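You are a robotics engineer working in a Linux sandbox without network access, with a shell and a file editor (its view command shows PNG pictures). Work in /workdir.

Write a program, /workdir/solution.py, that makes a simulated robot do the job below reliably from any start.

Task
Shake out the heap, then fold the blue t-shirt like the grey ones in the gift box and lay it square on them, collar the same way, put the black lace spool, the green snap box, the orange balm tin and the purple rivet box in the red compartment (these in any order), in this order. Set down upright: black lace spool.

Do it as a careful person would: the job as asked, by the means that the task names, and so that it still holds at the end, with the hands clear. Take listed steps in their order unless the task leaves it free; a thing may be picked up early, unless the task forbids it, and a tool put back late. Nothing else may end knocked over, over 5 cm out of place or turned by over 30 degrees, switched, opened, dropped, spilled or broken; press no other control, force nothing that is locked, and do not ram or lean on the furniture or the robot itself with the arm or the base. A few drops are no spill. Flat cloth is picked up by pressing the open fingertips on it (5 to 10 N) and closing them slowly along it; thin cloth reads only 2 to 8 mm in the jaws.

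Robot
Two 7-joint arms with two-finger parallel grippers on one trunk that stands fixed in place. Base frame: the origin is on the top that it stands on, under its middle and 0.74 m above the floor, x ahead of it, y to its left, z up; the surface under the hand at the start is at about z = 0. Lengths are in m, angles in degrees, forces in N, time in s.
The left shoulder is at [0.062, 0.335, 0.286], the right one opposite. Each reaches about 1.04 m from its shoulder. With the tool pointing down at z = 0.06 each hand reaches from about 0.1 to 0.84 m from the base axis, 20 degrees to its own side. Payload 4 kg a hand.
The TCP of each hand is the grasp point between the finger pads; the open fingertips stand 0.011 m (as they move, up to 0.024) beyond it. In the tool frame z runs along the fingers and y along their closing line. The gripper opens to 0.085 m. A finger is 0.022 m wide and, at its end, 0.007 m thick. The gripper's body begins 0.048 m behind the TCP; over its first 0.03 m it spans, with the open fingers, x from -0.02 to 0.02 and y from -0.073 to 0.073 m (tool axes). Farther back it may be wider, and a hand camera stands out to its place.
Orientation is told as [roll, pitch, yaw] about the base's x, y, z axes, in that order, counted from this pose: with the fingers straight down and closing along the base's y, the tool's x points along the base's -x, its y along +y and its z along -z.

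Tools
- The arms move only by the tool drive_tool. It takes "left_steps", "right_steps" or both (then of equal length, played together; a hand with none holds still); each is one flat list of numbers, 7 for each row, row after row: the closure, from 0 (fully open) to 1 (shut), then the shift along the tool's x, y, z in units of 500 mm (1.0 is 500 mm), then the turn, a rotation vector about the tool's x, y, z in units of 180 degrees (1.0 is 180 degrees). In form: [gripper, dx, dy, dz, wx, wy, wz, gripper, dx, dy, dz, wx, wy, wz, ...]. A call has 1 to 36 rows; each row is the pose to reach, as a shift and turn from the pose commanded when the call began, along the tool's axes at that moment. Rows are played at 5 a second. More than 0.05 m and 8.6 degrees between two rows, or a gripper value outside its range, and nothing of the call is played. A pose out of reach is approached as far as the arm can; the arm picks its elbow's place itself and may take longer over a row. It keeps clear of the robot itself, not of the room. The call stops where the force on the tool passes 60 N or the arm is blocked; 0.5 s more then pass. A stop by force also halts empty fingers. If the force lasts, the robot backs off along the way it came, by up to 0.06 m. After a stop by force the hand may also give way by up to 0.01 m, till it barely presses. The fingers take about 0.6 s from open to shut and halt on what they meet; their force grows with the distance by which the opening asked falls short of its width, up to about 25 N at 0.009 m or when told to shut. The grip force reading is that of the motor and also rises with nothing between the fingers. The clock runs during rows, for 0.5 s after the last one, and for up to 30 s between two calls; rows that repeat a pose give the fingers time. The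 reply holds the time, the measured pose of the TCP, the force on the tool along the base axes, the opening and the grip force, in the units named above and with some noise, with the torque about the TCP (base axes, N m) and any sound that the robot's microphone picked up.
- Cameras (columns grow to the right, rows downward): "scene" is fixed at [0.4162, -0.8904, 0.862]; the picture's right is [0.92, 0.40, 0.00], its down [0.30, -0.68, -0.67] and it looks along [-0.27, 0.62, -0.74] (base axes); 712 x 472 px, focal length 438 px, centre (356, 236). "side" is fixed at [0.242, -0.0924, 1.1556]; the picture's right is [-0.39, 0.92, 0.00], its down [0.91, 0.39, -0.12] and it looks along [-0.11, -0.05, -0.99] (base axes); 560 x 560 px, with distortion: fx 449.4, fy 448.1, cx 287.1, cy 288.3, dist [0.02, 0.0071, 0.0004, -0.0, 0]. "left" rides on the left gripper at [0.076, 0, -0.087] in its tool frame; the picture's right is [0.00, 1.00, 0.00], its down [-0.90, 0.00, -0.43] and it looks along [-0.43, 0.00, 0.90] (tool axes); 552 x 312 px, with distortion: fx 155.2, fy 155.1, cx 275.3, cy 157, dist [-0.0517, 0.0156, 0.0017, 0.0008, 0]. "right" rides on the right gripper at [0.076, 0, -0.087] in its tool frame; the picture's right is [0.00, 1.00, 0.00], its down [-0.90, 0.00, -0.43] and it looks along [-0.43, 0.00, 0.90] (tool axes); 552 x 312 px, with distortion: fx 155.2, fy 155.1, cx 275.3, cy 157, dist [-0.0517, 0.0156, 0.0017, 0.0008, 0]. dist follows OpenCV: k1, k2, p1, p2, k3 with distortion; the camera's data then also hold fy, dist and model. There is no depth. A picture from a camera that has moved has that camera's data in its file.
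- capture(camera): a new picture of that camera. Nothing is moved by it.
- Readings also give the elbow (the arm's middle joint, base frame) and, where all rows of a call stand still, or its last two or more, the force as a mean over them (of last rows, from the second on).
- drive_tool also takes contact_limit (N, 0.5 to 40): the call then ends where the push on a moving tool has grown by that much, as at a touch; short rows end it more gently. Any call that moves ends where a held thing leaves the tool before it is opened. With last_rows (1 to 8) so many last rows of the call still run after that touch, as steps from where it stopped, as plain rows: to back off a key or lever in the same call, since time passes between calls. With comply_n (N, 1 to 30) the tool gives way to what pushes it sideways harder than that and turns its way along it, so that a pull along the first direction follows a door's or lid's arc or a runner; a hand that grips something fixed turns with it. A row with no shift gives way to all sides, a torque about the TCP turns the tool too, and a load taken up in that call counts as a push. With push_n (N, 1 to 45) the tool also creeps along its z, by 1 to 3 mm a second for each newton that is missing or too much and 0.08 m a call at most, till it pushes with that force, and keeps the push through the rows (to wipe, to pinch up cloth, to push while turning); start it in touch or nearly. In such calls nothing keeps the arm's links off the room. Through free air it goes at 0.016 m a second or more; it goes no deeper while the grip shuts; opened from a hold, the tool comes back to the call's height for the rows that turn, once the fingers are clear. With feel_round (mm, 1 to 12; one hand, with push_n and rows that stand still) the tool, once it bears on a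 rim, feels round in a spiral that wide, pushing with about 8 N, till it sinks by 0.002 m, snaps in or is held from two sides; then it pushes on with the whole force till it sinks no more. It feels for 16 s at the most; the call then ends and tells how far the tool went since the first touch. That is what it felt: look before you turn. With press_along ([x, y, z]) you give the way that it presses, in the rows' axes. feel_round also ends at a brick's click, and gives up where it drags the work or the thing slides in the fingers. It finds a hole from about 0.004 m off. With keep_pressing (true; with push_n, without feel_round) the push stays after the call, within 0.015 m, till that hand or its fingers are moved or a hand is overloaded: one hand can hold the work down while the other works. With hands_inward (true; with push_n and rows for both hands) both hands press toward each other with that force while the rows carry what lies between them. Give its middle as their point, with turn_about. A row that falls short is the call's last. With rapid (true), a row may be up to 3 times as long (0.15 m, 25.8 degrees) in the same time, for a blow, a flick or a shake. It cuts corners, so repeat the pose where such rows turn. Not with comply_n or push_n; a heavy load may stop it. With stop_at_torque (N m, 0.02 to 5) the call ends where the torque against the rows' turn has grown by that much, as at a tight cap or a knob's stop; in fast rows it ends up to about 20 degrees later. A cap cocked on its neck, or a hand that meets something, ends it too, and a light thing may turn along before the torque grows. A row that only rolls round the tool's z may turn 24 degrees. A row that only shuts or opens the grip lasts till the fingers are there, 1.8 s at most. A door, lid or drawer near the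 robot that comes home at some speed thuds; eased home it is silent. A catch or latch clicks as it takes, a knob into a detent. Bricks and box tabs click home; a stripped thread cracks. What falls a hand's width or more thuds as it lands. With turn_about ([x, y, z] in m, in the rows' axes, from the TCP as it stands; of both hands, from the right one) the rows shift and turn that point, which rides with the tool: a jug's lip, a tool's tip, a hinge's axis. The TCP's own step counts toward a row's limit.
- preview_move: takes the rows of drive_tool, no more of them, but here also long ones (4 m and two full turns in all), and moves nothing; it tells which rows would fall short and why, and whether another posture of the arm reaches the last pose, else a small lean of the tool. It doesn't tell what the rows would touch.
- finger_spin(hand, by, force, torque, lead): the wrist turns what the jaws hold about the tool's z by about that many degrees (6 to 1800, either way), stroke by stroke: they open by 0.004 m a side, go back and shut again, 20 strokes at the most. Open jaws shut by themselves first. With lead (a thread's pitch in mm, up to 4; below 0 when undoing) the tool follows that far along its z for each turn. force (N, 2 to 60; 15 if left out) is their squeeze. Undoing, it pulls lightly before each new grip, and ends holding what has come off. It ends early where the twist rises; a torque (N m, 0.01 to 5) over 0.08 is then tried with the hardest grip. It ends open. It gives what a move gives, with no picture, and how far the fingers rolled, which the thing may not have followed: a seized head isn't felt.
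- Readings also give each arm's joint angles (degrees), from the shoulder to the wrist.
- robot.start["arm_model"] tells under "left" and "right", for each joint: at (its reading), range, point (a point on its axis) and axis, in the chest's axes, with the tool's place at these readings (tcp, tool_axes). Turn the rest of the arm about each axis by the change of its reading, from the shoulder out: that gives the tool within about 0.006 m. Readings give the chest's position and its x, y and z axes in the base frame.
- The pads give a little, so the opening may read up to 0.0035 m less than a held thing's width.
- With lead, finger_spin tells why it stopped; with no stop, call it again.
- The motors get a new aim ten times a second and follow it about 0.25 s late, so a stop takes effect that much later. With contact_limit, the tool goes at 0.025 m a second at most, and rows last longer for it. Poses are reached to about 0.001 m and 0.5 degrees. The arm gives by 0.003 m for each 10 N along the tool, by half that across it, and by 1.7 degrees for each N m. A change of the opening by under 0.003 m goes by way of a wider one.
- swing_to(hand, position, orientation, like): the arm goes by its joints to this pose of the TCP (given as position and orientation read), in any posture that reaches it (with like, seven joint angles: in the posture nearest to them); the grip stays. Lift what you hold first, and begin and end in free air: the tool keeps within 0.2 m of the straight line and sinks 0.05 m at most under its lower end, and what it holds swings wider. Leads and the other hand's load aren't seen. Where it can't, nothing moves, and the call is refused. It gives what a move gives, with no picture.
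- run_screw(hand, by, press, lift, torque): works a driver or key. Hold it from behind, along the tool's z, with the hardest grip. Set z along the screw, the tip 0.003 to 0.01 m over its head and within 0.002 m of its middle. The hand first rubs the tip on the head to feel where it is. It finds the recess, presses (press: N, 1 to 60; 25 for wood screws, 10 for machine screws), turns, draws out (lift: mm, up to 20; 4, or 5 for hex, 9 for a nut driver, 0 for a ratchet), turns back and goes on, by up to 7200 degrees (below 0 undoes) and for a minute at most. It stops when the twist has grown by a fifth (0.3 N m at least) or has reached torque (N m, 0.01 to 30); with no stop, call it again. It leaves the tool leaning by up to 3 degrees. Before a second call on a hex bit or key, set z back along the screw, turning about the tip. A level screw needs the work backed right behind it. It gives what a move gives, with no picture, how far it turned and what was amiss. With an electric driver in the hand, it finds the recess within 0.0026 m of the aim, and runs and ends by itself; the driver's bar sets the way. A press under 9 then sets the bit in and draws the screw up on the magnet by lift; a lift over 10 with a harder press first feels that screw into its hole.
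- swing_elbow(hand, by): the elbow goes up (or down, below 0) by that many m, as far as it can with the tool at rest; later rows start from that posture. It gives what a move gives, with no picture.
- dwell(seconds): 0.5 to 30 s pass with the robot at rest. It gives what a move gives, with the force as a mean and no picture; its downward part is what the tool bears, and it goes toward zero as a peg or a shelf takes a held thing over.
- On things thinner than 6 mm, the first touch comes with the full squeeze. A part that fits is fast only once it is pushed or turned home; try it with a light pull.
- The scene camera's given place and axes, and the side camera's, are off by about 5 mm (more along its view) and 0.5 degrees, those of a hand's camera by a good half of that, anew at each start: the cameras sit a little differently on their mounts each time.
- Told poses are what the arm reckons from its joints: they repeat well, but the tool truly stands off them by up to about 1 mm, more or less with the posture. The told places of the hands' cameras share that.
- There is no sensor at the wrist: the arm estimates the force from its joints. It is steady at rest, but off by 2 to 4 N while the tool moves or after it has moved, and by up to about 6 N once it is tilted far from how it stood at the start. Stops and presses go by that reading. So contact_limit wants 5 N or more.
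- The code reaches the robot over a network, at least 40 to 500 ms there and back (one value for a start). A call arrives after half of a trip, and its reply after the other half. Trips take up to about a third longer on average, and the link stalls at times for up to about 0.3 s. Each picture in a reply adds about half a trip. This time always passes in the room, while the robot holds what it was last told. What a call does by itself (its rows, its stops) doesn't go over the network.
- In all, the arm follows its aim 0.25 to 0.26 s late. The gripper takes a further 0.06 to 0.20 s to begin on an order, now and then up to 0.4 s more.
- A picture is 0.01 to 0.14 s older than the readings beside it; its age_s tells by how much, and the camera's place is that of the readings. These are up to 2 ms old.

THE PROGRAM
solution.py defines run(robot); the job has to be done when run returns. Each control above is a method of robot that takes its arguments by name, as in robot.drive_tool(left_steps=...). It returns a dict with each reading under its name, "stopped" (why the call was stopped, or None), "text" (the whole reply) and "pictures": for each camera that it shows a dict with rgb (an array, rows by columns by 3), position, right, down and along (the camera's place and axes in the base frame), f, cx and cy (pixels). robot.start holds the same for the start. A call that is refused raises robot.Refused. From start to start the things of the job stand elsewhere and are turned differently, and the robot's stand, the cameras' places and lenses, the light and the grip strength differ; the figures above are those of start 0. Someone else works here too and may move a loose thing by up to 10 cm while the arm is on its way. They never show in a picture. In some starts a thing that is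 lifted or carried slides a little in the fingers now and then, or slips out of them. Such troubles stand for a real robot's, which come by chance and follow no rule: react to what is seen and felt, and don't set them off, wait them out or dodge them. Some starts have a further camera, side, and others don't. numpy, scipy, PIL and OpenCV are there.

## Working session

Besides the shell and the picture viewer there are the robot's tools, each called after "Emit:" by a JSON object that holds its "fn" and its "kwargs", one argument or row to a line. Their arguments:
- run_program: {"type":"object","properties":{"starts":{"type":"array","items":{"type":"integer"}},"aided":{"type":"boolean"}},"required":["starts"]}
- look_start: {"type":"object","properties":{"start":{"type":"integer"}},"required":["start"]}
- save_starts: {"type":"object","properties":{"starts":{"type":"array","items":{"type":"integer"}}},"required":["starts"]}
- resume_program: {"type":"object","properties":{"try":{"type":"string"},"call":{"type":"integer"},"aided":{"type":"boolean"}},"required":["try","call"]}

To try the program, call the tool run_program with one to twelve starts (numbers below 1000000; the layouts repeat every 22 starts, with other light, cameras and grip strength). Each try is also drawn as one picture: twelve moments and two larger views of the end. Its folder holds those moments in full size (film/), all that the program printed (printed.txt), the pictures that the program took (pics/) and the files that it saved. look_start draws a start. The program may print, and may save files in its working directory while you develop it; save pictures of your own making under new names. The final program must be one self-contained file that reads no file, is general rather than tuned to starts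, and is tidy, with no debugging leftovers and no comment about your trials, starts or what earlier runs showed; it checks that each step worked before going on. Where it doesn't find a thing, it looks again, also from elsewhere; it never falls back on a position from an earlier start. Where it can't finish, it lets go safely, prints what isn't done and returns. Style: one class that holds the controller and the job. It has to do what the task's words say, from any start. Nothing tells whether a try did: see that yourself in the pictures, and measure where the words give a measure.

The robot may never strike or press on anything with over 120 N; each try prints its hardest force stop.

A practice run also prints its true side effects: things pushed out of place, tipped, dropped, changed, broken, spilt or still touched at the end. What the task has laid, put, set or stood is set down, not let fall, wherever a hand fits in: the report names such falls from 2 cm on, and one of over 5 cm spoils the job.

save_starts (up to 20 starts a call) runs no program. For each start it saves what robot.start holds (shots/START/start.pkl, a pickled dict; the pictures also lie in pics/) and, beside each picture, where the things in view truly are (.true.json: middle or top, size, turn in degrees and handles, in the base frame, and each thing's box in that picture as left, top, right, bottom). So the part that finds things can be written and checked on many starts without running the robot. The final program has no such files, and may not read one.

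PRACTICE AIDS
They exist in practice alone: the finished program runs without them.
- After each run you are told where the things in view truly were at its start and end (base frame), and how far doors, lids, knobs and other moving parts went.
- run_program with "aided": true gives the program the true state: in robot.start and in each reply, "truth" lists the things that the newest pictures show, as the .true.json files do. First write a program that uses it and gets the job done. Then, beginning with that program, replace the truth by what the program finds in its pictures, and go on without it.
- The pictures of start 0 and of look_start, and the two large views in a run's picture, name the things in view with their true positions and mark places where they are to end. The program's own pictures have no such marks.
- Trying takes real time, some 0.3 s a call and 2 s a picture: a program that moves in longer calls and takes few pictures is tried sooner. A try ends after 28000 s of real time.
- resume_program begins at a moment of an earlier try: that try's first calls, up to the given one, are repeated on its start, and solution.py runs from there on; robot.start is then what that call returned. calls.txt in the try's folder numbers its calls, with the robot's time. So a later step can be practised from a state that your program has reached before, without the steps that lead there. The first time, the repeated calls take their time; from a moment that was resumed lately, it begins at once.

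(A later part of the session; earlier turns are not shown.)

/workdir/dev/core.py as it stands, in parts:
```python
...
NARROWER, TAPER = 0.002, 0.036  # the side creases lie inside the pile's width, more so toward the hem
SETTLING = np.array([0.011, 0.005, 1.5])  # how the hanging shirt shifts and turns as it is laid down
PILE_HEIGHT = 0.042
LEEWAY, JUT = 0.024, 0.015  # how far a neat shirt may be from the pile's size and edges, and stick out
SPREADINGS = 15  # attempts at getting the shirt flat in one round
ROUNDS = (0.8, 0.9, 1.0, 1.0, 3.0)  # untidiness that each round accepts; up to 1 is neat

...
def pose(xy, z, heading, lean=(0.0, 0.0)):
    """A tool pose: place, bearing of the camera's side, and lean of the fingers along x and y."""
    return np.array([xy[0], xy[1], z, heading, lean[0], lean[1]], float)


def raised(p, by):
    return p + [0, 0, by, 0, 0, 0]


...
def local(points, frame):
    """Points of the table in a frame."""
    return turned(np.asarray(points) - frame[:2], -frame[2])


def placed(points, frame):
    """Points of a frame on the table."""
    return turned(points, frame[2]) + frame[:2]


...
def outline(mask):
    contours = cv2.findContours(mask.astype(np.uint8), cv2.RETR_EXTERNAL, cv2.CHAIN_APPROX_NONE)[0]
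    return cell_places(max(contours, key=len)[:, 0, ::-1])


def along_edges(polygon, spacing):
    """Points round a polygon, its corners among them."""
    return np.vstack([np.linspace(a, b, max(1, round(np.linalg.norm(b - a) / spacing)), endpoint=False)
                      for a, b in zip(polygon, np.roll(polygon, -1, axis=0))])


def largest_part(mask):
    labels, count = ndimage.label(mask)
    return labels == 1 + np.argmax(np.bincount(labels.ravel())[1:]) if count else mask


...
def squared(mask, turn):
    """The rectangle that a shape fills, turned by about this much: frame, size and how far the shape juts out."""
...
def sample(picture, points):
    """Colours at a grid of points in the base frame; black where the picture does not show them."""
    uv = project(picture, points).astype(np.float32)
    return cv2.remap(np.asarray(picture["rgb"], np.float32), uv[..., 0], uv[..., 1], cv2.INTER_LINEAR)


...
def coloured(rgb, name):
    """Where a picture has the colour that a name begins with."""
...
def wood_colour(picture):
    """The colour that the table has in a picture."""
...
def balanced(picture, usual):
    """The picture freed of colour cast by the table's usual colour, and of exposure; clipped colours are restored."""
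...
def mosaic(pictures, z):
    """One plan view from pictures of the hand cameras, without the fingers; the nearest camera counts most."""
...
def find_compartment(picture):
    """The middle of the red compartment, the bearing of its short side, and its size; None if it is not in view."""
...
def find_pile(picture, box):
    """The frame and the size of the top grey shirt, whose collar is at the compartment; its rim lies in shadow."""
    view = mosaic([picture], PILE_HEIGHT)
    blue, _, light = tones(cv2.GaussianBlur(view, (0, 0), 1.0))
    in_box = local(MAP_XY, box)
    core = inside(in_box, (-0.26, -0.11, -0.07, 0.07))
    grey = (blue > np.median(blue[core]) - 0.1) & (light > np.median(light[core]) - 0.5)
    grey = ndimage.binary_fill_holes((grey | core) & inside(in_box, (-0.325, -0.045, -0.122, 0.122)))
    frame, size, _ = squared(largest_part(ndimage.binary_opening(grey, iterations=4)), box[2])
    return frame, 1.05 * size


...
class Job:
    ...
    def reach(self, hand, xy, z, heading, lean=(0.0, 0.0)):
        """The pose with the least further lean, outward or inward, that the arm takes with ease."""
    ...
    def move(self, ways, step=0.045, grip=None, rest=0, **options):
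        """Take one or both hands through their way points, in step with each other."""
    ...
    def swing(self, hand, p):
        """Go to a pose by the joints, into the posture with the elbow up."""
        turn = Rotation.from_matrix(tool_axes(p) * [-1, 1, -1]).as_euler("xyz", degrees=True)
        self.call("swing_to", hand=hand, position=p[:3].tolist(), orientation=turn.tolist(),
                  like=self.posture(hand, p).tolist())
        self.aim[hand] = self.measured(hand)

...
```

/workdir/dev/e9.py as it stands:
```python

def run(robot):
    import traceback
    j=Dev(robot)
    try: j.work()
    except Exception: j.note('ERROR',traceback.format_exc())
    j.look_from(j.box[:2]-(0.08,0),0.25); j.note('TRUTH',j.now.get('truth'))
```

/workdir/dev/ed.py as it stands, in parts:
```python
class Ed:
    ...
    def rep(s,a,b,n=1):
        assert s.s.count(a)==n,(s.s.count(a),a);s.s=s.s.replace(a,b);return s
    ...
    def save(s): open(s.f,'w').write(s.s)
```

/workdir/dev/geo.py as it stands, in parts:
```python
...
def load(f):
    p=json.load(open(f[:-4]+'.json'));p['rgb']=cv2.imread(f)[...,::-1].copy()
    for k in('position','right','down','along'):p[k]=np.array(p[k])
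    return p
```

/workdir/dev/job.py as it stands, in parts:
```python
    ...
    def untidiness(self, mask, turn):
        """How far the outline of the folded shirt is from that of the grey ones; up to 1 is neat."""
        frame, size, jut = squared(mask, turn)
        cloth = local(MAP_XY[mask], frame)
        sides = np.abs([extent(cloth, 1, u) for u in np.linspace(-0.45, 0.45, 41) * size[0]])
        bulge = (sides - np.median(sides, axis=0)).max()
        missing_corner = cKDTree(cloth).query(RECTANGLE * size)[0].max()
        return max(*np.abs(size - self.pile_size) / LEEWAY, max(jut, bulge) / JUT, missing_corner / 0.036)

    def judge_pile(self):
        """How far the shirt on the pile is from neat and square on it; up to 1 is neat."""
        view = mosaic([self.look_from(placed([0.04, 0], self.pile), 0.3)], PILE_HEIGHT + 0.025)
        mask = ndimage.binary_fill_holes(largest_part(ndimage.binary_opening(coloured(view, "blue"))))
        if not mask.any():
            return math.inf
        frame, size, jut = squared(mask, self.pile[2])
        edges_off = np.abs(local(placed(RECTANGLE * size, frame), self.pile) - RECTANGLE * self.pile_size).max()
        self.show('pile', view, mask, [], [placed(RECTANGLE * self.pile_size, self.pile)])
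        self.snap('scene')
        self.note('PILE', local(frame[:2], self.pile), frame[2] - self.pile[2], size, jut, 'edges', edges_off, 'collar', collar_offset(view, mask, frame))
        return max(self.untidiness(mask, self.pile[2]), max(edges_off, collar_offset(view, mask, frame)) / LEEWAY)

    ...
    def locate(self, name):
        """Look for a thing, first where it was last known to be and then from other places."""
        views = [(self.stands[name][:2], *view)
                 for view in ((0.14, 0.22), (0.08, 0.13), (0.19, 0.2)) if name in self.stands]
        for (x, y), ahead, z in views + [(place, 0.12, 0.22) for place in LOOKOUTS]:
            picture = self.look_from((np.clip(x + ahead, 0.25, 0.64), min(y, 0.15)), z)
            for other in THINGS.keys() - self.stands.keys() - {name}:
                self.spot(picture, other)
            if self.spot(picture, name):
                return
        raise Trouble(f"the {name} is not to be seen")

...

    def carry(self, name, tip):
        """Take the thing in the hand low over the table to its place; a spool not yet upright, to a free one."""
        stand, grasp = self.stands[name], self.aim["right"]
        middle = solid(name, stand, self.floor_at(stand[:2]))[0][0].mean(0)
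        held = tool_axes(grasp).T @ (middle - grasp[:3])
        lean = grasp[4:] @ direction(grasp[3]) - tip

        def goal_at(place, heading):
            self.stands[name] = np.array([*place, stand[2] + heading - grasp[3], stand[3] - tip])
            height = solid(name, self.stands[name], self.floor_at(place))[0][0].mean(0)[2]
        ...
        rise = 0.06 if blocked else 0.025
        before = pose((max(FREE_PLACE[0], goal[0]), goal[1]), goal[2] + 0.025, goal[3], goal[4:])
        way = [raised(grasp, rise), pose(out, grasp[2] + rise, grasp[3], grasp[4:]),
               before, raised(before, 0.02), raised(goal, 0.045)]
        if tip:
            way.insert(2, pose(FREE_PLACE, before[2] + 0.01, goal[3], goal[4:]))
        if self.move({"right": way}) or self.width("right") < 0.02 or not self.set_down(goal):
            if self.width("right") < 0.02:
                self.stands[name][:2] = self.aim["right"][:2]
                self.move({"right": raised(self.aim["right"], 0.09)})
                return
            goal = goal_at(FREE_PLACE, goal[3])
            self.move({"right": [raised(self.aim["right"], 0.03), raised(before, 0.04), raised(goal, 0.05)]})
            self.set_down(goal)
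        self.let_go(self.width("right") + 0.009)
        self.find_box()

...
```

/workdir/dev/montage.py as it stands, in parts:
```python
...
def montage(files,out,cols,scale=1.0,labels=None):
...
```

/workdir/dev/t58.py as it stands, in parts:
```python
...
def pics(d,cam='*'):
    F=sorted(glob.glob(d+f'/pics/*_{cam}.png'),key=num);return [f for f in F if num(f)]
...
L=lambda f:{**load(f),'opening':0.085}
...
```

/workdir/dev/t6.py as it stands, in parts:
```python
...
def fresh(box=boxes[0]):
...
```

View /workdir/dev/m1.png

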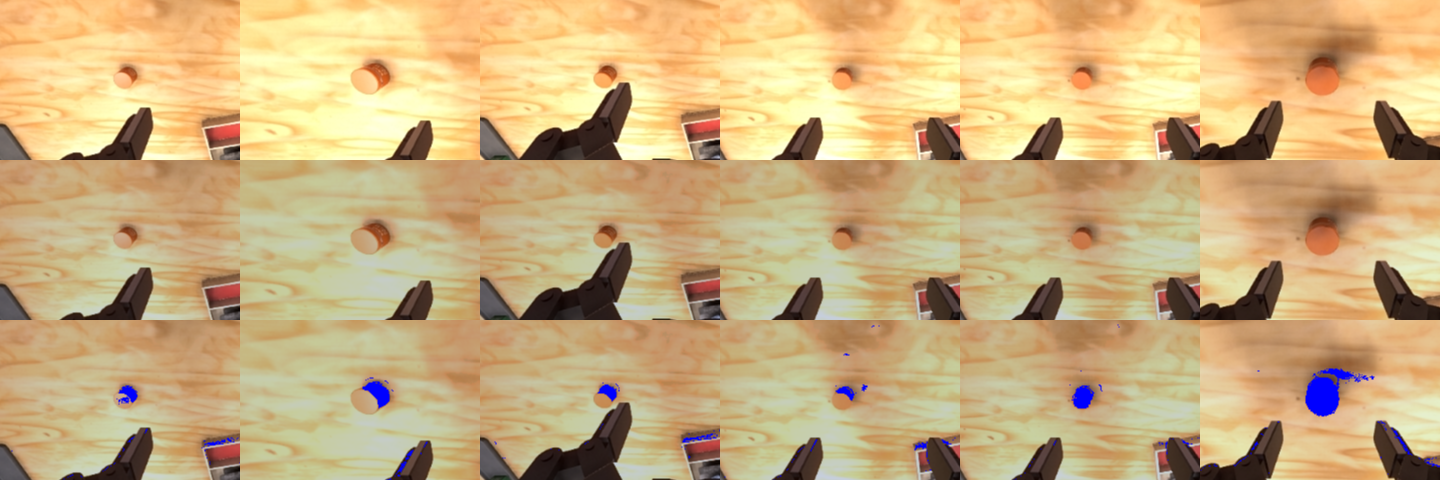

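```bash
cd /workdir/dev; cp core.py core_016.py; cp job.py job_016.py; python3 - <<'E'
from ed import Ed
e=Ed('core.py')
e.rep("np.array([0.011, 0.005, 1.5])","np.array([0.009, 0.002, 1.0])").rep("ROUNDS = (0.8, 0.9, 1.0, 1.0, 3.0)","ROUNDS = (0.8, 0.8, 0.8, 0.9, 1.0, 3.0)")
e.rep("return frame, 1.05 * size","return frame, 1.065 * size")
e.rep("LEEWAY, JUT = 0.024, 0.015  # how far a neat shirt may be from the pile's size and edges, and stick out","SIZE_LEEWAY, EDGE_LEEWAY, JUT = 0.021, 0.024, 0.015  # how far a neat shirt may differ from the pile, and stick out")
e.save()
e=Ed('job.py')
e.rep("self.pile_size) / LEEWAY","self.pile_size) / SIZE_LEEWAY").rep("frame)) / LEEWAY","frame)) / EDGE_LEEWAY")
e.rep('''                self.stands[name][:2] = self.aim["right"][:2]
                self.move({"right": raised(self.aim["right"], 0.09)})
                return
''','''                self.lost(name, way)
                return
''')
e.rep('''    def carry(self, name, tip):
''','''    def lost(self, name, way):
        """Note where to look for a thing that slipped out: back along the way, as the hand stops late."""
        path = along_edges(np.array(way)[:, :2], 0.01)
        here = np.argmin(np.linalg.norm(path - self.aim["right"][:2], axis=1))
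        self.stands[name][:2] = path[max(here - 14, 0)]
        self.move({"right": raised(self.aim["right"], 0.09)})

    def carry(self, name, tip):
''')
e.rep('''        views = [(self.stands[name][:2], *view)
                 for view in ((0.14, 0.22), (0.08, 0.13), (0.19, 0.2)) if name in self.stands]
''','''        nearby = (0, 0.14, 0.22), (0, 0.08, 0.13), (0, 0.19, 0.2), (0.06, 0.08, 0.12), (-0.06, 0.08, 0.12)
        views = [(self.stands[name][:2] + (0, aside), ahead, z) for aside, ahead, z in nearby if name in self.stands]
''')
e.save()
E
sh mk.sh e9.py; python3 t6.py i 2 2>&1 | tail -1 | sh sq.sh; python3 t6.py c 2>&1 | tail -2 | sh sq.sh; cat > t62.py <<'E'
import sys;sys.argv=['x','']
exec(open('t6.py').read())
j=fresh();way=[S.pose(p,0.06,0) for p in ((0.2,0.185),(0.45,0.06),(0.45,-0.57),(0.45,-0.57),(0.3,-0.57))]
for p in ((0.2,0.185),(0.3,0.135),(0.45,-0.4),(0.44,-0.58),(0.33,-0.57),(0.3,-0.57)):
    j.stands['a']=np.zeros(4);j.swing('right',j.reach('right',(0.45,-0.3),0.2,0));j.move({'right':j.reach('right',p,0.06,0)});j.lost('a',way);print(p,j.stands['a'].round(2))
j.picture=lambda h:None;j.spot=lambda *a:False
for p in ((0.45,-0.24),(0.055,0.185),(0.25,-0.7),(0.26,-0.45)):
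    j.stands={S.SPOOL:np.array([*p,0,0])};o=[];j.picture=lambda h:o.append(j.aim['right'][[0,1,2,4]].round(2).tolist())
    try: j.locate(S.SPOOL)
    except S.Trouble as e: print(e,len(o),o[3:5])
E
python3 t62.py 2>&1 | tail -12 | sh sq.sh; python3 mkfinal.py; python3 t58.py 016 90 91 92 93 94 95 96 97 98 99 100 101 | grep -E "JUDGE" | sh sq.sh
```

```text
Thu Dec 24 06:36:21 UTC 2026
  time 116.00000000000091
[ .52 -.54 -5.  ] [.03, .03, 6, 0, 0] True 3.4
[ .52 -.54 -5.  ] [-.03, -.03, -6, 0, 0] True 2.4
WARN{'gap1:16'} {'right': [0.2, .19, .15, 0.0, -0.0, -0.0]}
(0.2, .18) [0.2  .18 0.   0.  ]
WARN{'gap7:22', 'gap5:18', 'gap6:12'} {'right': [0.3, .14, .06, 0.0, -0.0, -0.0]}
(0.3, .13) [0.2  .18 0.   0.  ]
(.45, -0.4) [ .45 -.26  0.    0.  ]
(.44, -.58) [ .45 -.45  0.    0.  ]
(.33, -.57) [ .45 -.56  0.    0.  ]
(0.3, -.57) [ .44 -.57  0.    0.  ]
the black lace spool is not to be seen 10 [[.45, -.18, .13, 0.0], [.45, -0.3, .13, 0.0]]
the black lace spool is not to be seen 10 [[.17, .15, .13, 0.0], [.17, .12, .13, 0.0]]
the black lace spool is not to be seen 10 [[.25, -.64, .13, 0.0], [.25, -.76, .13, 0.0]]
the black lace spool is not to be seen 10 [[.26, -.39, .13, -5.0], [.26, -.51, .13, 0.0]]
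1562 lines; long: 0
362 JUDGE [-.00 -.00] -2.5 [.22 .21] untidy .54 edges .65 collar .30
247 JUDGE [ .00 -.00] -2.0 [.22 .20] untidy .60 edges .63 collar .03
171 JUDGE [ .00 -.00] -1.0 [.24 .21 ] untidy .49 edges .28 collar .23
250 JUDGE [-.00 -.00] 0.0 [.22 .19] untidy .59 edges .56 collar .16
186 JUDGE [-.00 -.00] -1.5 [.23 .20] untidy .90 edges .41 collar .17
356 JUDGE [-.00 -.00] 1.5 [.23 .20] untidy .70 edges .27 collar .32
251 JUDGE [ 0.    -.00] 0.0 [.22 .19] untidy .63 edges .48 collar .09
170 JUDGE [-.00 -.00] -2.0 [.23 .20] untidy .62 edges .34 collar .20
266 JUDGE [-.00 -.00] -1.0 [.23 .20] untidy .60 edges .50 collar .06
506 JUDGE [-.00 -.00] 3.0 [.23 .22 ] untidy 1.46 edges .72 collar .24
700 JUDGE [-.00 -.00] 0.5 [.22 .21 ] untidy .73 edges .28 collar .44
170 JUDGE [0.    .00] 1.0 [.22 .19] untidy .52 edges .53 collar .32
288 JUDGE [-.00 -.01] -2.0 [.22 .18] untidy 1.16 edges 1.22 collar .14
687 JUDGE [-.01 -.01] -1.0 [.22 .19] untidy .66 edges .92 collar .34
223 JUDGE [ .00 -.00] -3.0 [.23 .21] untidy .58 edges .36 collar .09
```

```bash
cd /workdir; python3 -c "import solution"; cp solution.py dev/final_017.py; diff dev/final_016.py solution.py | grep -c '^[<>]'; tail -22 solution.py
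```

```text
26
                    self.stow(name, slack)
                    self.done[name] = True
            with self.carefully():
                self.slide_box(self.home, opening=0.018)

    # ------------------------------------------------------------------ the whole job

    def work(self):
        """Do the steps in their order, take the hands clear and say what is not done."""
        with self.carefully():
            self.look_around()
            self.done[SHIRT] = self.pack_shirt() <= 1
            self.pack_things()
        with self.carefully():
            self.travel({h: self.rest(h) for h in HANDS}, grip=0.0)
        for name, done in self.done.items():
            if not done:
                print(f"Not done: the {name} is not packed as asked.")


def run(robot):
    Job(robot).work()
```

Emit:
{"fn": "run_program", "kwargs": {
  "starts": [102,103,104,105,106,107,108,109,110,111,112,113],
  "aided": false
}}

```text
start 102: the program ran to its end; ended at 1259 s after 463 calls; force stops 0; side effects: none; picture: runs/017_start102/film.png
truly, at the start (base frame, m): blue t-shirt middle [0.148, -0.167, 0.03], its own corners (two of the hem, then the upper outer ends) [[0.127, -0.244, 0.002], [0.177, -0.178, 0.005], [0.234, -0.179, 0.001], [0.059, -0.221, 0.001]], the middle of its top edge [0.173, -0.069, 0.009], 18% lying open; black lace spool middle [0.055, 0.185, 0.029], turned -90.0 degrees; red compartment top [0.271, -0.599, 0.004], turned -103.0 degrees; green snap box middle [0.127, 0.185, 0.022], turned -90.0 degrees; orange balm tin middle [0.199, 0.185, 0.021], turned -90.0 degrees; purple rivet box middle [0.271, 0.185, 0.022], turned -90.0 degrees; gift tray middle [0.163, 0.185, 0.007], turned -90.0 degrees
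truly, at the end (base frame, m): blue t-shirt middle [0.094, -0.556, 0.058], its own corners (two of the hem, then the upper outer ends) [[0.195, -0.533, 0.058], [0.173, -0.668, 0.055], [0.144, -0.535, 0.059], [0.108, -0.601, 0.051]], the middle of its top edge [0.217, -0.573, 0.042], 29% lying open; black lace spool middle [0.293, -0.521, 0.029], turned -104.0 degrees; red compartment top [0.273, -0.601, 0.004], turned -104.0 degrees; green snap box middle [0.279, -0.579, 0.022], turned -104.0 degrees; orange balm tin middle [0.266, -0.632, 0.021], turned -115.0 degrees; purple rivet box middle [0.256, -0.689, 0.022], turned -104.0 degrees
A step failed: the shirt could not be spread flat

start 103: the program ran to its end; ended at 636 s after 282 calls; force stops 0; side effects: none; picture: runs/017_start103/film.png
truly, at the start (base frame, m): blue t-shirt middle [0.154, -0.157, 0.03], its own corners (two of the hem, then the upper outer ends) [[0.232, -0.14, 0.002], [0.15, -0.126, 0.005], [0.125, -0.075, 0.001], [0.243, -0.211, 0.001]], the middle of its top edge [0.055, -0.18, 0.009], 17% lying open; black lace spool middle [0.055, 0.185, 0.029], turned -90.0 degrees; red compartment top [0.32, -0.61, 0.004], turned -96.0 degrees; green snap box middle [0.127, 0.185, 0.022], turned -90.0 degrees; orange balm tin middle [0.199, 0.185, 0.021], turned -90.0 degrees; purple rivet box middle [0.271, 0.185, 0.022], turned -90.0 degrees; gift tray middle [0.163, 0.185, 0.007], turned -90.0 degrees
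truly, at the end (base frame, m): blue t-shirt middle [0.138, -0.586, 0.058], its own corners (two of the hem, then the upper outer ends) [[0.243, -0.517, 0.047], [0.224, -0.661, 0.051], [0.179, -0.559, 0.066], [0.169, -0.606, 0.058]], the middle of its top edge [0.27, -0.592, 0.037], 30% lying open; black lace spool middle [0.331, -0.524, 0.029], turned -111.0 degrees; red compartment top [0.324, -0.611, 0.004], turned -95.0 degrees; green snap box middle [0.326, -0.581, 0.022], turned -101.0 degrees; orange balm tin middle [0.325, -0.637, 0.021], turned -104.0 degrees; purple rivet box middle [0.317, -0.693, 0.022], turned -95.0 degrees

start 104: the program ran to its end; ended at 688 s after 288 calls; force stops 0; side effects: none; picture: runs/017_start104/film.png
truly, at the start (base frame, m): blue t-shirt middle [0.154, -0.158, 0.03], its own corners (two of the hem, then the upper outer ends) [[0.234, -0.165, 0.002], [0.16, -0.129, 0.005], [0.151, -0.072, 0.001], [0.225, -0.236, 0.001]], the middle of its top edge [0.053, -0.152, 0.009], 17% lying open; black lace spool middle [0.055, 0.185, 0.029], turned -90.0 degrees; red compartment top [0.311, -0.576, 0.004], turned -84.0 degrees; green snap box middle [0.127, 0.185, 0.022], turned -90.0 degrees; orange balm tin middle [0.199, 0.185, 0.021], turned -90.0 degrees; purple rivet box middle [0.271, 0.185, 0.022], turned -90.0 degrees; gift tray middle [0.163, 0.185, 0.007], turned -90.0 degrees
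truly, at the end (base frame, m): blue t-shirt middle [0.128, -0.594, 0.059], its own corners (two of the hem, then the upper outer ends) [[0.231, -0.514, 0.051], [0.229, -0.641, 0.05], [0.15, -0.609, 0.063], [0.154, -0.613, 0.051]], the middle of its top edge [0.252, -0.581, 0.043], 30% lying open; black lace spool middle [0.306, -0.486, 0.029], turned -84.0 degrees; red compartment top [0.311, -0.574, 0.004], turned -84.0 degrees; green snap box middle [0.31, -0.542, 0.022], turned -84.0 degrees; orange balm tin middle [0.317, -0.599, 0.021], turned -83.0 degrees; purple rivet box middle [0.322, -0.654, 0.022], turned -84.0 degrees

start 105: the program ran to its end; ended at 652 s after 285 calls; force stops 0; side effects: none; picture: runs/017_start105/film.png
truly, at the start (base frame, m): blue t-shirt middle [0.154, -0.163, 0.03], its own corners (two of the hem, then the upper outer ends) [[0.209, -0.221, 0.002], [0.178, -0.145, 0.005], [0.209, -0.096, 0.001], [0.155, -0.268, 0.001]], the middle of its top edge [0.083, -0.091, 0.009], 18% lying open; black lace spool middle [0.055, 0.185, 0.029], turned -90.0 degrees; red compartment top [0.324, -0.594, 0.004], turned -101.0 degrees; green snap box middle [0.127, 0.185, 0.022], turned -90.0 degrees; orange balm tin middle [0.199, 0.185, 0.021], turned -90.0 degrees; purple rivet box middle [0.271, 0.185, 0.022], turned -90.0 degrees
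truly, at the end (base frame, m): blue t-shirt middle [0.135, -0.553, 0.061], its own corners (two of the hem, then the upper outer ends) [[0.224, -0.553, 0.047], [0.228, -0.622, 0.058], [0.153, -0.54, 0.069], [0.154, -0.587, 0.055]], the middle of its top edge [0.261, -0.563, 0.046], 26% lying open; black lace spool middle [0.337, -0.512, 0.029], turned -101.0 degrees; red compartment top [0.323, -0.594, 0.004], turned -101.0 degrees; green snap box middle [0.331, -0.569, 0.022], turned -101.0 degrees; orange balm tin middle [0.317, -0.624, 0.021], turned -95.0 degrees; purple rivet box middle [0.306, -0.679, 0.022], turned -101.0 degrees

start 106: the program ran to its end; ended at 530 s after 227 calls; force stops 0; side effects: none; picture: runs/017_start106/film.png
truly, at the start (base frame, m): blue t-shirt middle [0.141, -0.16, 0.03], its own corners (two of the hem, then the upper outer ends) [[0.066, -0.132, 0.002], [0.128, -0.187, 0.005], [0.121, -0.244, 0.001], [0.095, -0.066, 0.001]], the middle of its top edge [0.237, -0.194, 0.009], 18% lying open; black lace spool middle [0.055, 0.185, 0.029], turned -90.0 degrees; red compartment top [0.275, -0.539, 0.004], turned -85.0 degrees; green snap box middle [0.127, 0.185, 0.022], turned -90.0 degrees; orange balm tin middle [0.199, 0.185, 0.021], turned -90.0 degrees; purple rivet box middle [0.271, 0.185, 0.022], turned -90.0 degrees; gift tray middle [0.163, 0.185, 0.007], turned -90.0 degrees
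truly, at the end (base frame, m): blue t-shirt middle [0.094, -0.551, 0.059], its own corners (two of the hem, then the upper outer ends) [[0.201, -0.47, 0.05], [0.203, -0.612, 0.048], [0.118, -0.53, 0.056], [0.124, -0.587, 0.054]], the middle of its top edge [0.215, -0.525, 0.041], 28% lying open; black lace spool middle [0.266, -0.455, 0.029], turned -84.0 degrees; red compartment top [0.274, -0.539, 0.004], turned -85.0 degrees; green snap box middle [0.273, -0.511, 0.022], turned -85.0 degrees; orange balm tin middle [0.276, -0.571, 0.021], turned -85.0 degrees; purple rivet box middle [0.285, -0.623, 0.022], turned -85.0 degrees

start 107: the program ran to its end; ended at 784 s after 313 calls; force stops 0; side effects: none; picture: runs/017_start107/film.png
truly, at the start (base frame, m): blue t-shirt middle [0.148, -0.167, 0.03], its own corners (two of the hem, then the upper outer ends) [[0.128, -0.244, 0.002], [0.177, -0.178, 0.005], [0.234, -0.179, 0.001], [0.059, -0.222, 0.001]], the middle of its top edge [0.173, -0.069, 0.009], 18% lying open; black lace spool middle [0.055, 0.185, 0.029], turned -90.0 degrees; red compartment top [0.268, -0.56, 0.004], turned -91.0 degrees; green snap box middle [0.127, 0.185, 0.022], turned -90.0 degrees; orange balm tin middle [0.199, 0.185, 0.021], turned -90.0 degrees; purple rivet box middle [0.271, 0.185, 0.022], turned -90.0 degrees; gift tray middle [0.163, 0.185, 0.007], turned -90.0 degrees
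truly, at the end (base frame, m): blue t-shirt middle [0.09, -0.547, 0.058], its own corners (two of the hem, then the upper outer ends) [[0.197, -0.463, 0.05], [0.193, -0.656, 0.045], [0.138, -0.52, 0.068], [0.131, -0.568, 0.05]], the middle of its top edge [0.211, -0.536, 0.039], 30% lying open; black lace spool middle [0.273, -0.473, 0.029], turned -102.0 degrees; red compartment top [0.269, -0.559, 0.004], turned -91.0 degrees; green snap box middle [0.27, -0.53, 0.022], turned -90.0 degrees; orange balm tin middle [0.273, -0.587, 0.021], turned -91.0 degrees; purple rivet box middle [0.271, -0.643, 0.022], turned -91.0 degrees

start 108: the program ran to its end; ended at 632 s after 255 calls; force stops 0; side effects: none; picture: runs/017_start108/film.png
truly, at the start (base frame, m): blue t-shirt middle [0.143, -0.164, 0.03], its own corners (two of the hem, then the upper outer ends) [[0.067, -0.192, 0.002], [0.15, -0.194, 0.005], [0.183, -0.241, 0.001], [0.046, -0.124, 0.001]], the middle of its top edge [0.237, -0.127, 0.009], 18% lying open; black lace spool middle [0.055, 0.185, 0.029], turned -90.0 degrees; red compartment top [0.311, -0.604, 0.004], turned -104.0 degrees; green snap box middle [0.127, 0.185, 0.022], turned -90.0 degrees; orange balm tin middle [0.199, 0.185, 0.021], turned -90.0 degrees; purple rivet box middle [0.271, 0.185, 0.022], turned -90.0 degrees
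truly, at the end (base frame, m): blue t-shirt middle [0.154, -0.551, 0.058], its own corners (two of the hem, then the upper outer ends) [[0.256, -0.52, 0.047], [0.226, -0.636, 0.05], [0.192, -0.544, 0.066], [0.199, -0.559, 0.055]], the middle of its top edge [0.274, -0.576, 0.027], 29% lying open; black lace spool middle [0.336, -0.513, 0.029], turned -104.0 degrees; red compartment top [0.315, -0.602, 0.004], turned -103.0 degrees; green snap box middle [0.32, -0.569, 0.022], turned -104.0 degrees; orange balm tin middle [0.309, -0.625, 0.021], turned -102.0 degrees; purple rivet box middle [0.299, -0.677, 0.022], turned -103.0 degrees

start 109: the program ran to its end; ended at 725 s after 268 calls; force stops 0; side effects: none; picture: runs/017_start109/film.png
truly, at the start (base frame, m): blue t-shirt middle [0.143, -0.165, 0.03], its own corners (two of the hem, then the upper outer ends) [[0.071, -0.199, 0.002], [0.153, -0.193, 0.005], [0.189, -0.238, 0.001], [0.043, -0.133, 0.001]], the middle of its top edge [0.234, -0.12, 0.009], 18% lying open; black lace spool middle [0.055, 0.185, 0.029], turned -90.0 degrees; red compartment top [0.282, -0.582, 0.004], turned -86.0 degrees; green snap box middle [0.127, 0.185, 0.022], turned -90.0 degrees; orange balm tin middle [0.199, 0.185, 0.021], turned -90.0 degrees; purple rivet box middle [0.271, 0.185, 0.022], turned -90.0 degrees; gift tray middle [0.163, 0.185, 0.007], turned -90.0 degrees
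truly, at the end (base frame, m): blue t-shirt middle [0.094, -0.598, 0.06], its own corners (two of the hem, then the upper outer ends) [[0.211, -0.523, 0.045], [0.205, -0.64, 0.059], [0.097, -0.616, 0.066], [0.135, -0.625, 0.056]], the middle of its top edge [0.215, -0.588, 0.049], 26% lying open; black lace spool middle [0.278, -0.497, 0.029], turned -94.0 degrees; red compartment top [0.284, -0.582, 0.004], turned -86.0 degrees; green snap box middle [0.28, -0.556, 0.022], turned -86.0 degrees; orange balm tin middle [0.289, -0.611, 0.021], turned -86.0 degrees; purple rivet box middle [0.292, -0.667, 0.022], turned -86.0 degrees

start 110: the program ran to its end; ended at 685 s after 280 calls; force stops 0; side effects: none; picture: runs/017_start110/film.png
truly, at the start (base frame, m): blue t-shirt middle [0.143, -0.165, 0.03], its own corners (two of the hem, then the upper outer ends) [[0.069, -0.196, 0.002], [0.152, -0.194, 0.005], [0.186, -0.239, 0.001], [0.045, -0.128, 0.001]], the middle of its top edge [0.235, -0.123, 0.009], 18% lying open; black lace spool middle [0.055, 0.185, 0.029], turned -90.0 degrees; red compartment top [0.273, -0.534, 0.004], turned -76.0 degrees; green snap box middle [0.127, 0.185, 0.022], turned -90.0 degrees; orange balm tin middle [0.199, 0.185, 0.021], turned -90.0 degrees; purple rivet box middle [0.271, 0.185, 0.022], turned -90.0 degrees; gift tray middle [0.163, 0.185, 0.007], turned -90.0 degrees
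truly, at the end (base frame, m): blue t-shirt middle [0.094, -0.567, 0.059], its own corners (two of the hem, then the upper outer ends) [[0.172, -0.521, 0.054], [0.196, -0.609, 0.051], [0.139, -0.533, 0.073], [0.146, -0.581, 0.054]], the middle of its top edge [0.214, -0.52, 0.032], 29% lying open; black lace spool middle [0.253, -0.451, 0.029], turned -77.0 degrees; red compartment top [0.272, -0.534, 0.004], turned -76.0 degrees; green snap box middle [0.266, -0.507, 0.022], turned -76.0 degrees; orange balm tin middle [0.28, -0.56, 0.021], turned -76.0 degrees; purple rivet box middle [0.288, -0.616, 0.022], turned -76.0 degrees

start 111: the program ran to its end; ended at 681 s after 269 calls; force stops 0; side effects: none; picture: runs/017_start111/film.png
truly, at the start (base frame, m): blue t-shirt middle [0.154, -0.157, 0.03], its own corners (two of the hem, then the upper outer ends) [[0.233, -0.144, 0.002], [0.152, -0.127, 0.005], [0.13, -0.074, 0.001], [0.241, -0.216, 0.001]], the middle of its top edge [0.054, -0.174, 0.009], 17% lying open; black lace spool middle [0.055, 0.185, 0.029], turned -90.0 degrees; red compartment top [0.318, -0.587, 0.004], turned -89.0 degrees; green snap box middle [0.127, 0.185, 0.022], turned -90.0 degrees; orange balm tin middle [0.199, 0.185, 0.021], turned -90.0 degrees; purple rivet box middle [0.271, 0.185, 0.022], turned -90.0 degrees; gift tray middle [0.163, 0.185, 0.007], turned -90.0 degrees
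truly, at the end (base frame, m): blue t-shirt middle [0.137, -0.591, 0.06], its own corners (two of the hem, then the upper outer ends) [[0.215, -0.499, 0.051], [0.205, -0.673, 0.051], [0.207, -0.578, 0.051], [0.185, -0.603, 0.048]], the middle of its top edge [0.267, -0.595, 0.031], 31% lying open; black lace spool middle [0.321, -0.5, 0.029], turned -89.0 degrees; red compartment top [0.318, -0.587, 0.004], turned -89.0 degrees; green snap box middle [0.321, -0.56, 0.022], turned -89.0 degrees; orange balm tin middle [0.32, -0.615, 0.021], turned -88.0 degrees; purple rivet box middle [0.322, -0.672, 0.022], turned -88.0 degrees

start 112: the program ran to its end; ended at 852 s after 311 calls; force stops 0; side effects: none; picture: runs/017_start112/film.png
truly, at the start (base frame, m): blue t-shirt middle [0.142, -0.157, 0.03], its own corners (two of the hem, then the upper outer ends) [[0.086, -0.1, 0.002], [0.118, -0.176, 0.005], [0.088, -0.225, 0.001], [0.139, -0.052, 0.001]], the middle of its top edge [0.214, -0.228, 0.009], 18% lying open; black lace spool middle [0.055, 0.185, 0.029], turned -90.0 degrees; red compartment top [0.294, -0.616, 0.004], turned -108.0 degrees; green snap box middle [0.127, 0.185, 0.022], turned -90.0 degrees; orange balm tin middle [0.199, 0.185, 0.021], turned -90.0 degrees; purple rivet box middle [0.271, 0.185, 0.022], turned -90.0 degrees; folded grey t-shirt middle [0.12, -0.559, 0.035], turned -107.0 degrees; cream gift box middle [0.156, -0.572, 0.015], turned -108.0 degrees; gift tray middle [0.163, 0.185, 0.007], turned -90.0 degrees; folded grey t-shirt middle [0.122, -0.562, 0.014], turned -108.0 degrees
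truly, at the end (base frame, m): blue t-shirt middle [0.117, -0.557, 0.059], its own corners (two of the hem, then the upper outer ends) [[0.236, -0.509, 0.052], [0.181, -0.642, 0.06], [0.159, -0.552, 0.069], [0.132, -0.561, 0.05]], the middle of its top edge [0.241, -0.581, 0.037], 29% lying open; black lace spool middle [0.311, -0.529, 0.029], turned -107.0 degrees; red compartment top [0.29, -0.614, 0.004], turned -108.0 degrees; green snap box middle [0.298, -0.586, 0.022], turned -108.0 degrees; orange balm tin middle [0.283, -0.64, 0.021], turned -108.0 degrees; purple rivet box middle [0.26, -0.694, 0.022], turned -108.0 degrees

start 113: the program ran to its end; ended at 520 s after 232 calls; force stops 0; side effects: none; picture: runs/017_start113/film.png
truly, at the start (base frame, m): blue t-shirt middle [0.152, -0.155, 0.03], its own corners (two of the hem, then the upper outer ends) [[0.218, -0.108, 0.002], [0.137, -0.128, 0.005], [0.094, -0.091, 0.001], [0.256, -0.169, 0.001]], the middle of its top edge [0.07, -0.214, 0.009], 18% lying open; black lace spool middle [0.055, 0.185, 0.029], turned -90.0 degrees; red compartment top [0.306, -0.551, 0.004], turned -94.0 degrees; green snap box middle [0.127, 0.185, 0.022], turned -90.0 degrees; orange balm tin middle [0.199, 0.185, 0.021], turned -90.0 degrees; purple rivet box middle [0.271, 0.185, 0.022], turned -90.0 degrees
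truly, at the end (base frame, m): blue t-shirt middle [0.121, -0.54, 0.06], its own corners (two of the hem, then the upper outer ends) [[0.214, -0.484, 0.056], [0.198, -0.65, 0.031], [0.191, -0.54, 0.055], [0.189, -0.501, 0.054]], the middle of its top edge [0.252, -0.546, 0.033], 30% lying open; black lace spool middle [0.313, -0.468, 0.029], turned -94.0 degrees; red compartment top [0.305, -0.551, 0.004], turned -94.0 degrees; green snap box middle [0.312, -0.526, 0.022], turned -94.0 degrees; orange balm tin middle [0.303, -0.579, 0.023], turned 175.0 degrees; purple rivet box middle [0.298, -0.635, 0.022], turned -94.0 degrees
```

```bash
cd /workdir/dev; cat > ends_017.txt <<'E'
102 .273 -.601 -104 .094 -.556 .217 -.573
103 .324 -.611 -95 .138 -.586 .27 -.592
104 .311 -.574 -84 .128 -.594 .252 -.581
105 .323 -.594 -101 .135 -.553 .261 -.563
106 .274 -.539 -85 .094 -.551 .215 -.525
107 .269 -.559 -91 .09 -.547 .211 -.536
108 .315 -.602 -103 .154 -.551 .274 -.576
109 .284 -.582 -86 .094 -.598 .215 -.588
110 .272 -.534 -76 .094 -.567 .214 -.52
111 .318 -.587 -89 .137 -.591 .267 -.595
112 .29 -.614 -108 .117 -.557 .241 -.581
113 .305 -.551 -94 .121 -.54 .252 -.546
E
python3 t58.py 017 102 103 104 105 106 107 108 109 110 111 112 113 | grep -E "JUDGE" | tr -s ' ' | sed 's/0\././g'; cp m1.png m2.png; python3 t57.py 017
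```

```text
411 JUDGE [ .002 -.001] 1.5 [.23 .21] untidy .56 edges .35 collar .51
181 JUDGE [-. .007] 1.5 [.243 .215] untidy .53 edges .49 collar .22
232 JUDGE [ .004 -.001] .0 [.231 .218] untidy .56 edges .27 collar .13
201 JUDGE [-.002 .005] 3.0 [.23 .198] untidy .58 edges .73 collar .08
164 JUDGE [.006 .005] 2.5 [.231 .206] untidy .61 edges .56 collar .19
232 JUDGE [.005 .006] 1.5 [.233 .226] untidy .67 edges .63 collar .47
196 JUDGE [.014 .01 ] .0 [.236 .215] untidy .54 edges .63 collar .22
201 JUDGE [-.002 .003] 3.5 [.233 .207] untidy .66 edges .56 collar .03
224 JUDGE [.003 .008] 1.0 [.237 .202] untidy .41 edges .54 collar .80
211 JUDGE [ .003 -.001] -1.5 [.249 .211] untidy .68 edges .49 collar .11
258 JUDGE [ .004 -. ] .5 [.232 .21 ] untidy .53 edges .30 collar .19
159 JUDGE [ .004 -.003] -2.0 [.239 .216] untidy .51 edges .37 collar .42
102 size-grey [-7 -7] edges 15 jut 10 bulge 9 turn 0.5 | true mid [-2  0] neck [122  14] neck off own line 12
103 size-grey [7 2] edges 13 jut 7 bulge 4 turn 1.0 | true mid [-4  9] neck [128  14] neck off own line 3
104 size-grey [-5  4] edges 12 jut 9 bulge 2 turn 0.0 | true mid [-1 -1] neck [124  -1] neck off own line 0
105 size-grey [ -6 -18] edges 24 jut 9 bulge 2 turn 4.5 | true mid [-9  4] neck [116  19] neck off own line 4
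106 size-grey [-5 -9] edges 17 jut 8 bulge 5 turn 2.5 | true mid [3 4] neck [125  19] neck off own line 10
107 size-grey [-1 13] edges 16 jut 12 bulge 8 turn 1.0 | true mid [4 9] neck [125  22] neck off own line 11
108 size-grey [3 1] edges 25 jut 8 bulge 7 turn -1.0 | true mid [15 13] neck [137  16] neck off own line 5
109 size-grey [-7 -7] edges 14 jut 6 bulge 3 turn 3.0 | true mid [-8 -3] neck [114  -1] neck off own line -5
110 size-grey [  0 -11] edges 19 jut 7 bulge 7 turn 1.0 | true mid [ 2 11] neck [130  28] neck off own line 14
111 size-grey [10 -3] edges 17 jut 8 bulge 8 turn -1.0 | true mid [ 2 -1] neck [132  -7] neck off own line -4
112 size-grey [-4 -2] edges 11 jut 10 bulge 5 turn 0.0 | true mid [1 1] neck [126  16] neck off own line 15
113 size-grey [4 3] edges 16 jut 9 bulge 4 turn -2.0 | true mid [-1 -2] neck [130   1] neck off own line 8
```

View /workdir/dev/m1.png

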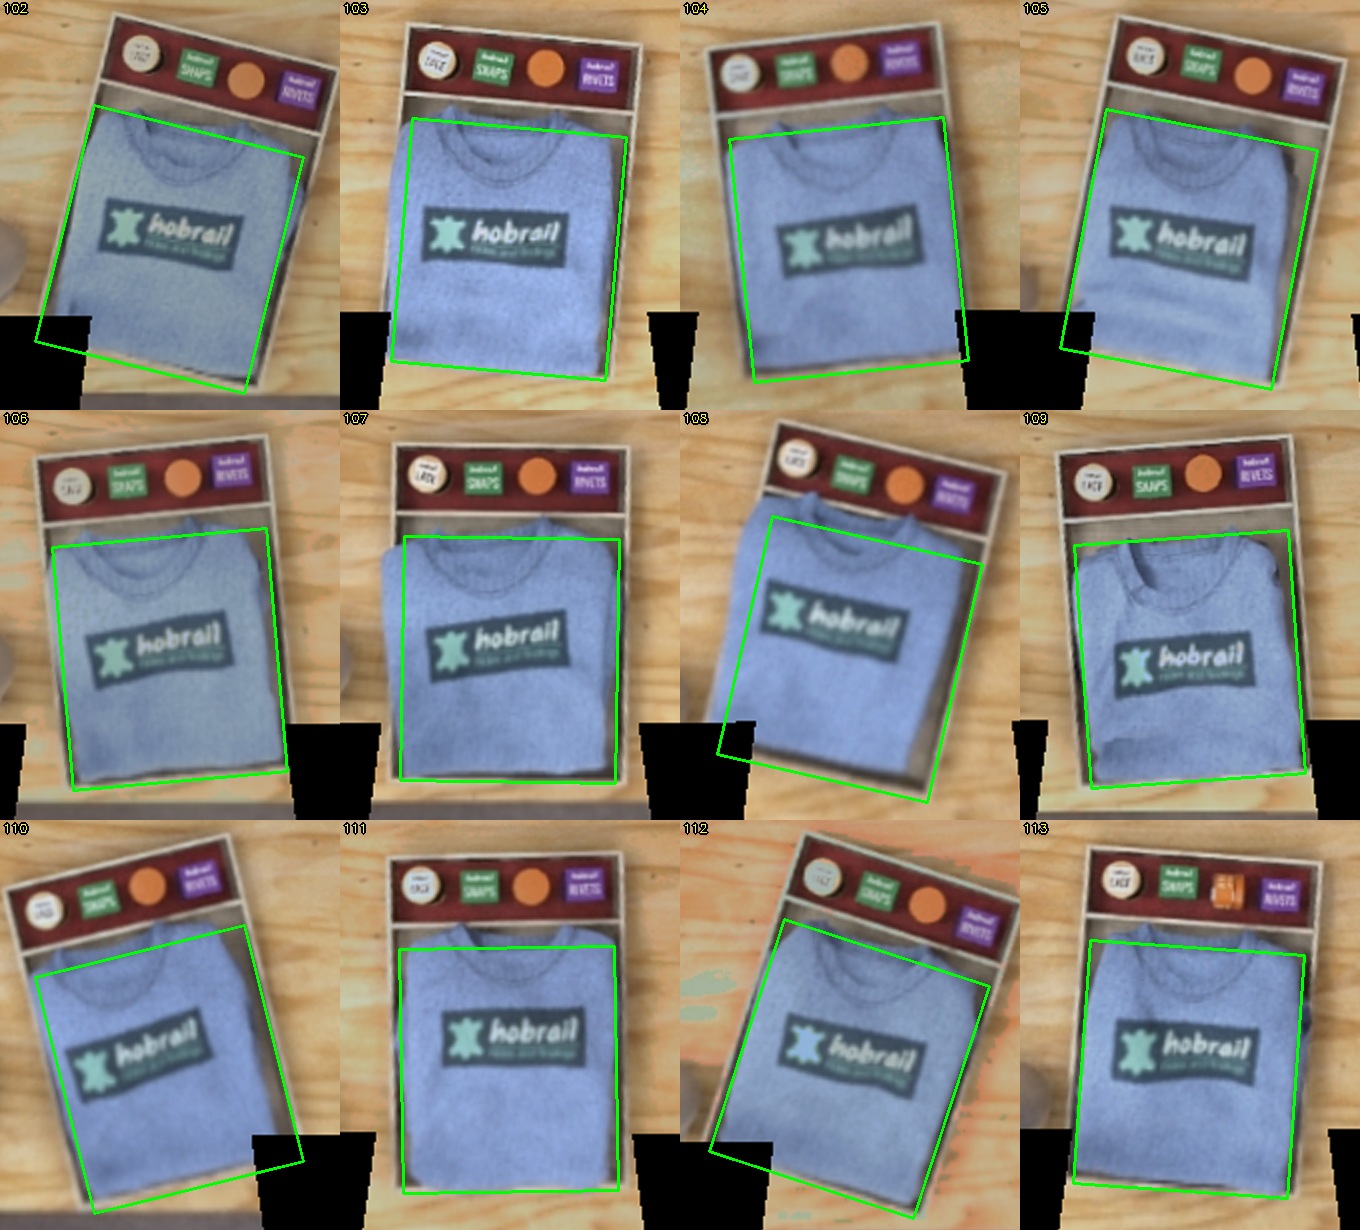

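```bash
cd /workdir/dev; cat > t63.py <<'E'
from t58 import *
ims=[];lab=[];A=[]
U,V=np.meshgrid(np.arange(0.05,-0.34,-0.001),np.arange(0.15,-0.15,-0.001),indexing='ij');UV=np.dstack([U,V])
px=lambda q:np.round(np.c_[(0.15-q[:,1]),(0.05-q[:,0])]*1000).astype(np.int32)
for l in open(f'ends_{sys.argv[1]}.txt'):
    s,*v=l.split();v=np.array(v,float);d=f'../runs/{sys.argv[1]}_start{s}';F=pics(d,'right');us=C.wood_colour(L(F[0]))
    pos={f:json.load(open(f[:-3]+'json'))['position'] for f in F}
    J=[i for i,f in enumerate(F) if pos[f][1]<-0.45 and 0.37<pos[f][2]<0.42][-1]
    g=[f for f in F[:J] if pos[f][1]<-0.45 and pos[f][2]>0.42][-1];gb=C.balanced(L(g),us);box,_=C.find_compartment(gb);pile,ps=C.find_pile(gb,box)
    b=C.balanced(L(F[J]),us);box2,_=C.find_compartment(C.balanced(L(F[J+1]),us))
    mask=ndimage.binary_fill_holes(C.largest_part(ndimage.binary_opening(C.coloured(C.mosaic([b],0.062),'blue'))));f,size,jut=C.squared(mask,pile[2])
    G=np.array([0.244,0.215]);nom=C.RECTANGLE*G+(-0.183,0);R=C.local(C.placed(C.RECTANGLE*size,f),box)
    mm=lambda x:np.round(np.array(x)*1000).astype(int)
    print(s,'box moved',mm(box2[:2]-box[:2]),'pile',mm(C.local(pile[:2],box)),mm(ps),'blue',mm(R.mean(0)+(0.183,0)),mm(size),'edges vs true',mm(np.abs(R-nom).max(0)))
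    im=np.clip(C.sample(gb,np.dstack([C.placed(UV,box),np.full(U.shape,0.042)])),0,255).astype(np.uint8)[...,::-1].copy()
    cv2.polylines(im,[px(nom)],True,(0,255,0),1);cv2.polylines(im,[px(C.local(C.outline(mask),box))],True,(255,60,0),2);ims.append(im);lab.append(s)
montage(ims,'m1.png',6,0.85,lab)
E
python3 t63.py 017
```

```text
102 box moved [1 0] pile [-180    2] [236 211] blue [4 1] [234 213] edges vs true [12  5]
103 box moved [0 1] pile [-183    1] [239 212] blue [-1  8] [246 219] edges vs true [ 5 13]
104 box moved [ 0 -1] pile [-183    0] [237 212] blue [ 3 -1] [235 222] edges vs true [8 4]
105 box moved [0 0] pile [-182    2] [237 210] blue [-2  7] [234 201] edges vs true [12 20]
106 box moved [0 0] pile [-182    1] [238 212] blue [6 6] [235 209] edges vs true [15 14]
107 box moved [0 0] pile [-183    0] [240 213] blue [5 6] [237 229] edges vs true [12 17]
108 box moved [-1  1] pile [-184    2] [239 213] blue [13 12] [239 218] edges vs true [15 13]
109 box moved [-1  0] pile [-184    0] [240 213] blue [-3  3] [236 210] edges vs true [13 12]
110 box moved [0 0] pile [-180   -1] [234 208] blue [5 7] [241 205] edges vs true [ 9 14]
111 box moved [0 0] pile [-183    0] [237 210] blue [ 3 -1] [252 214] edges vs true [10  5]
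112 box moved [0 0] pile [-181    1] [236 210] blue [6 0] [236 213] edges vs true [10  1]
113 box moved [0 0] pile [-183    1] [238 211] blue [ 3 -1] [243 219] edges vs true [7 6]
```

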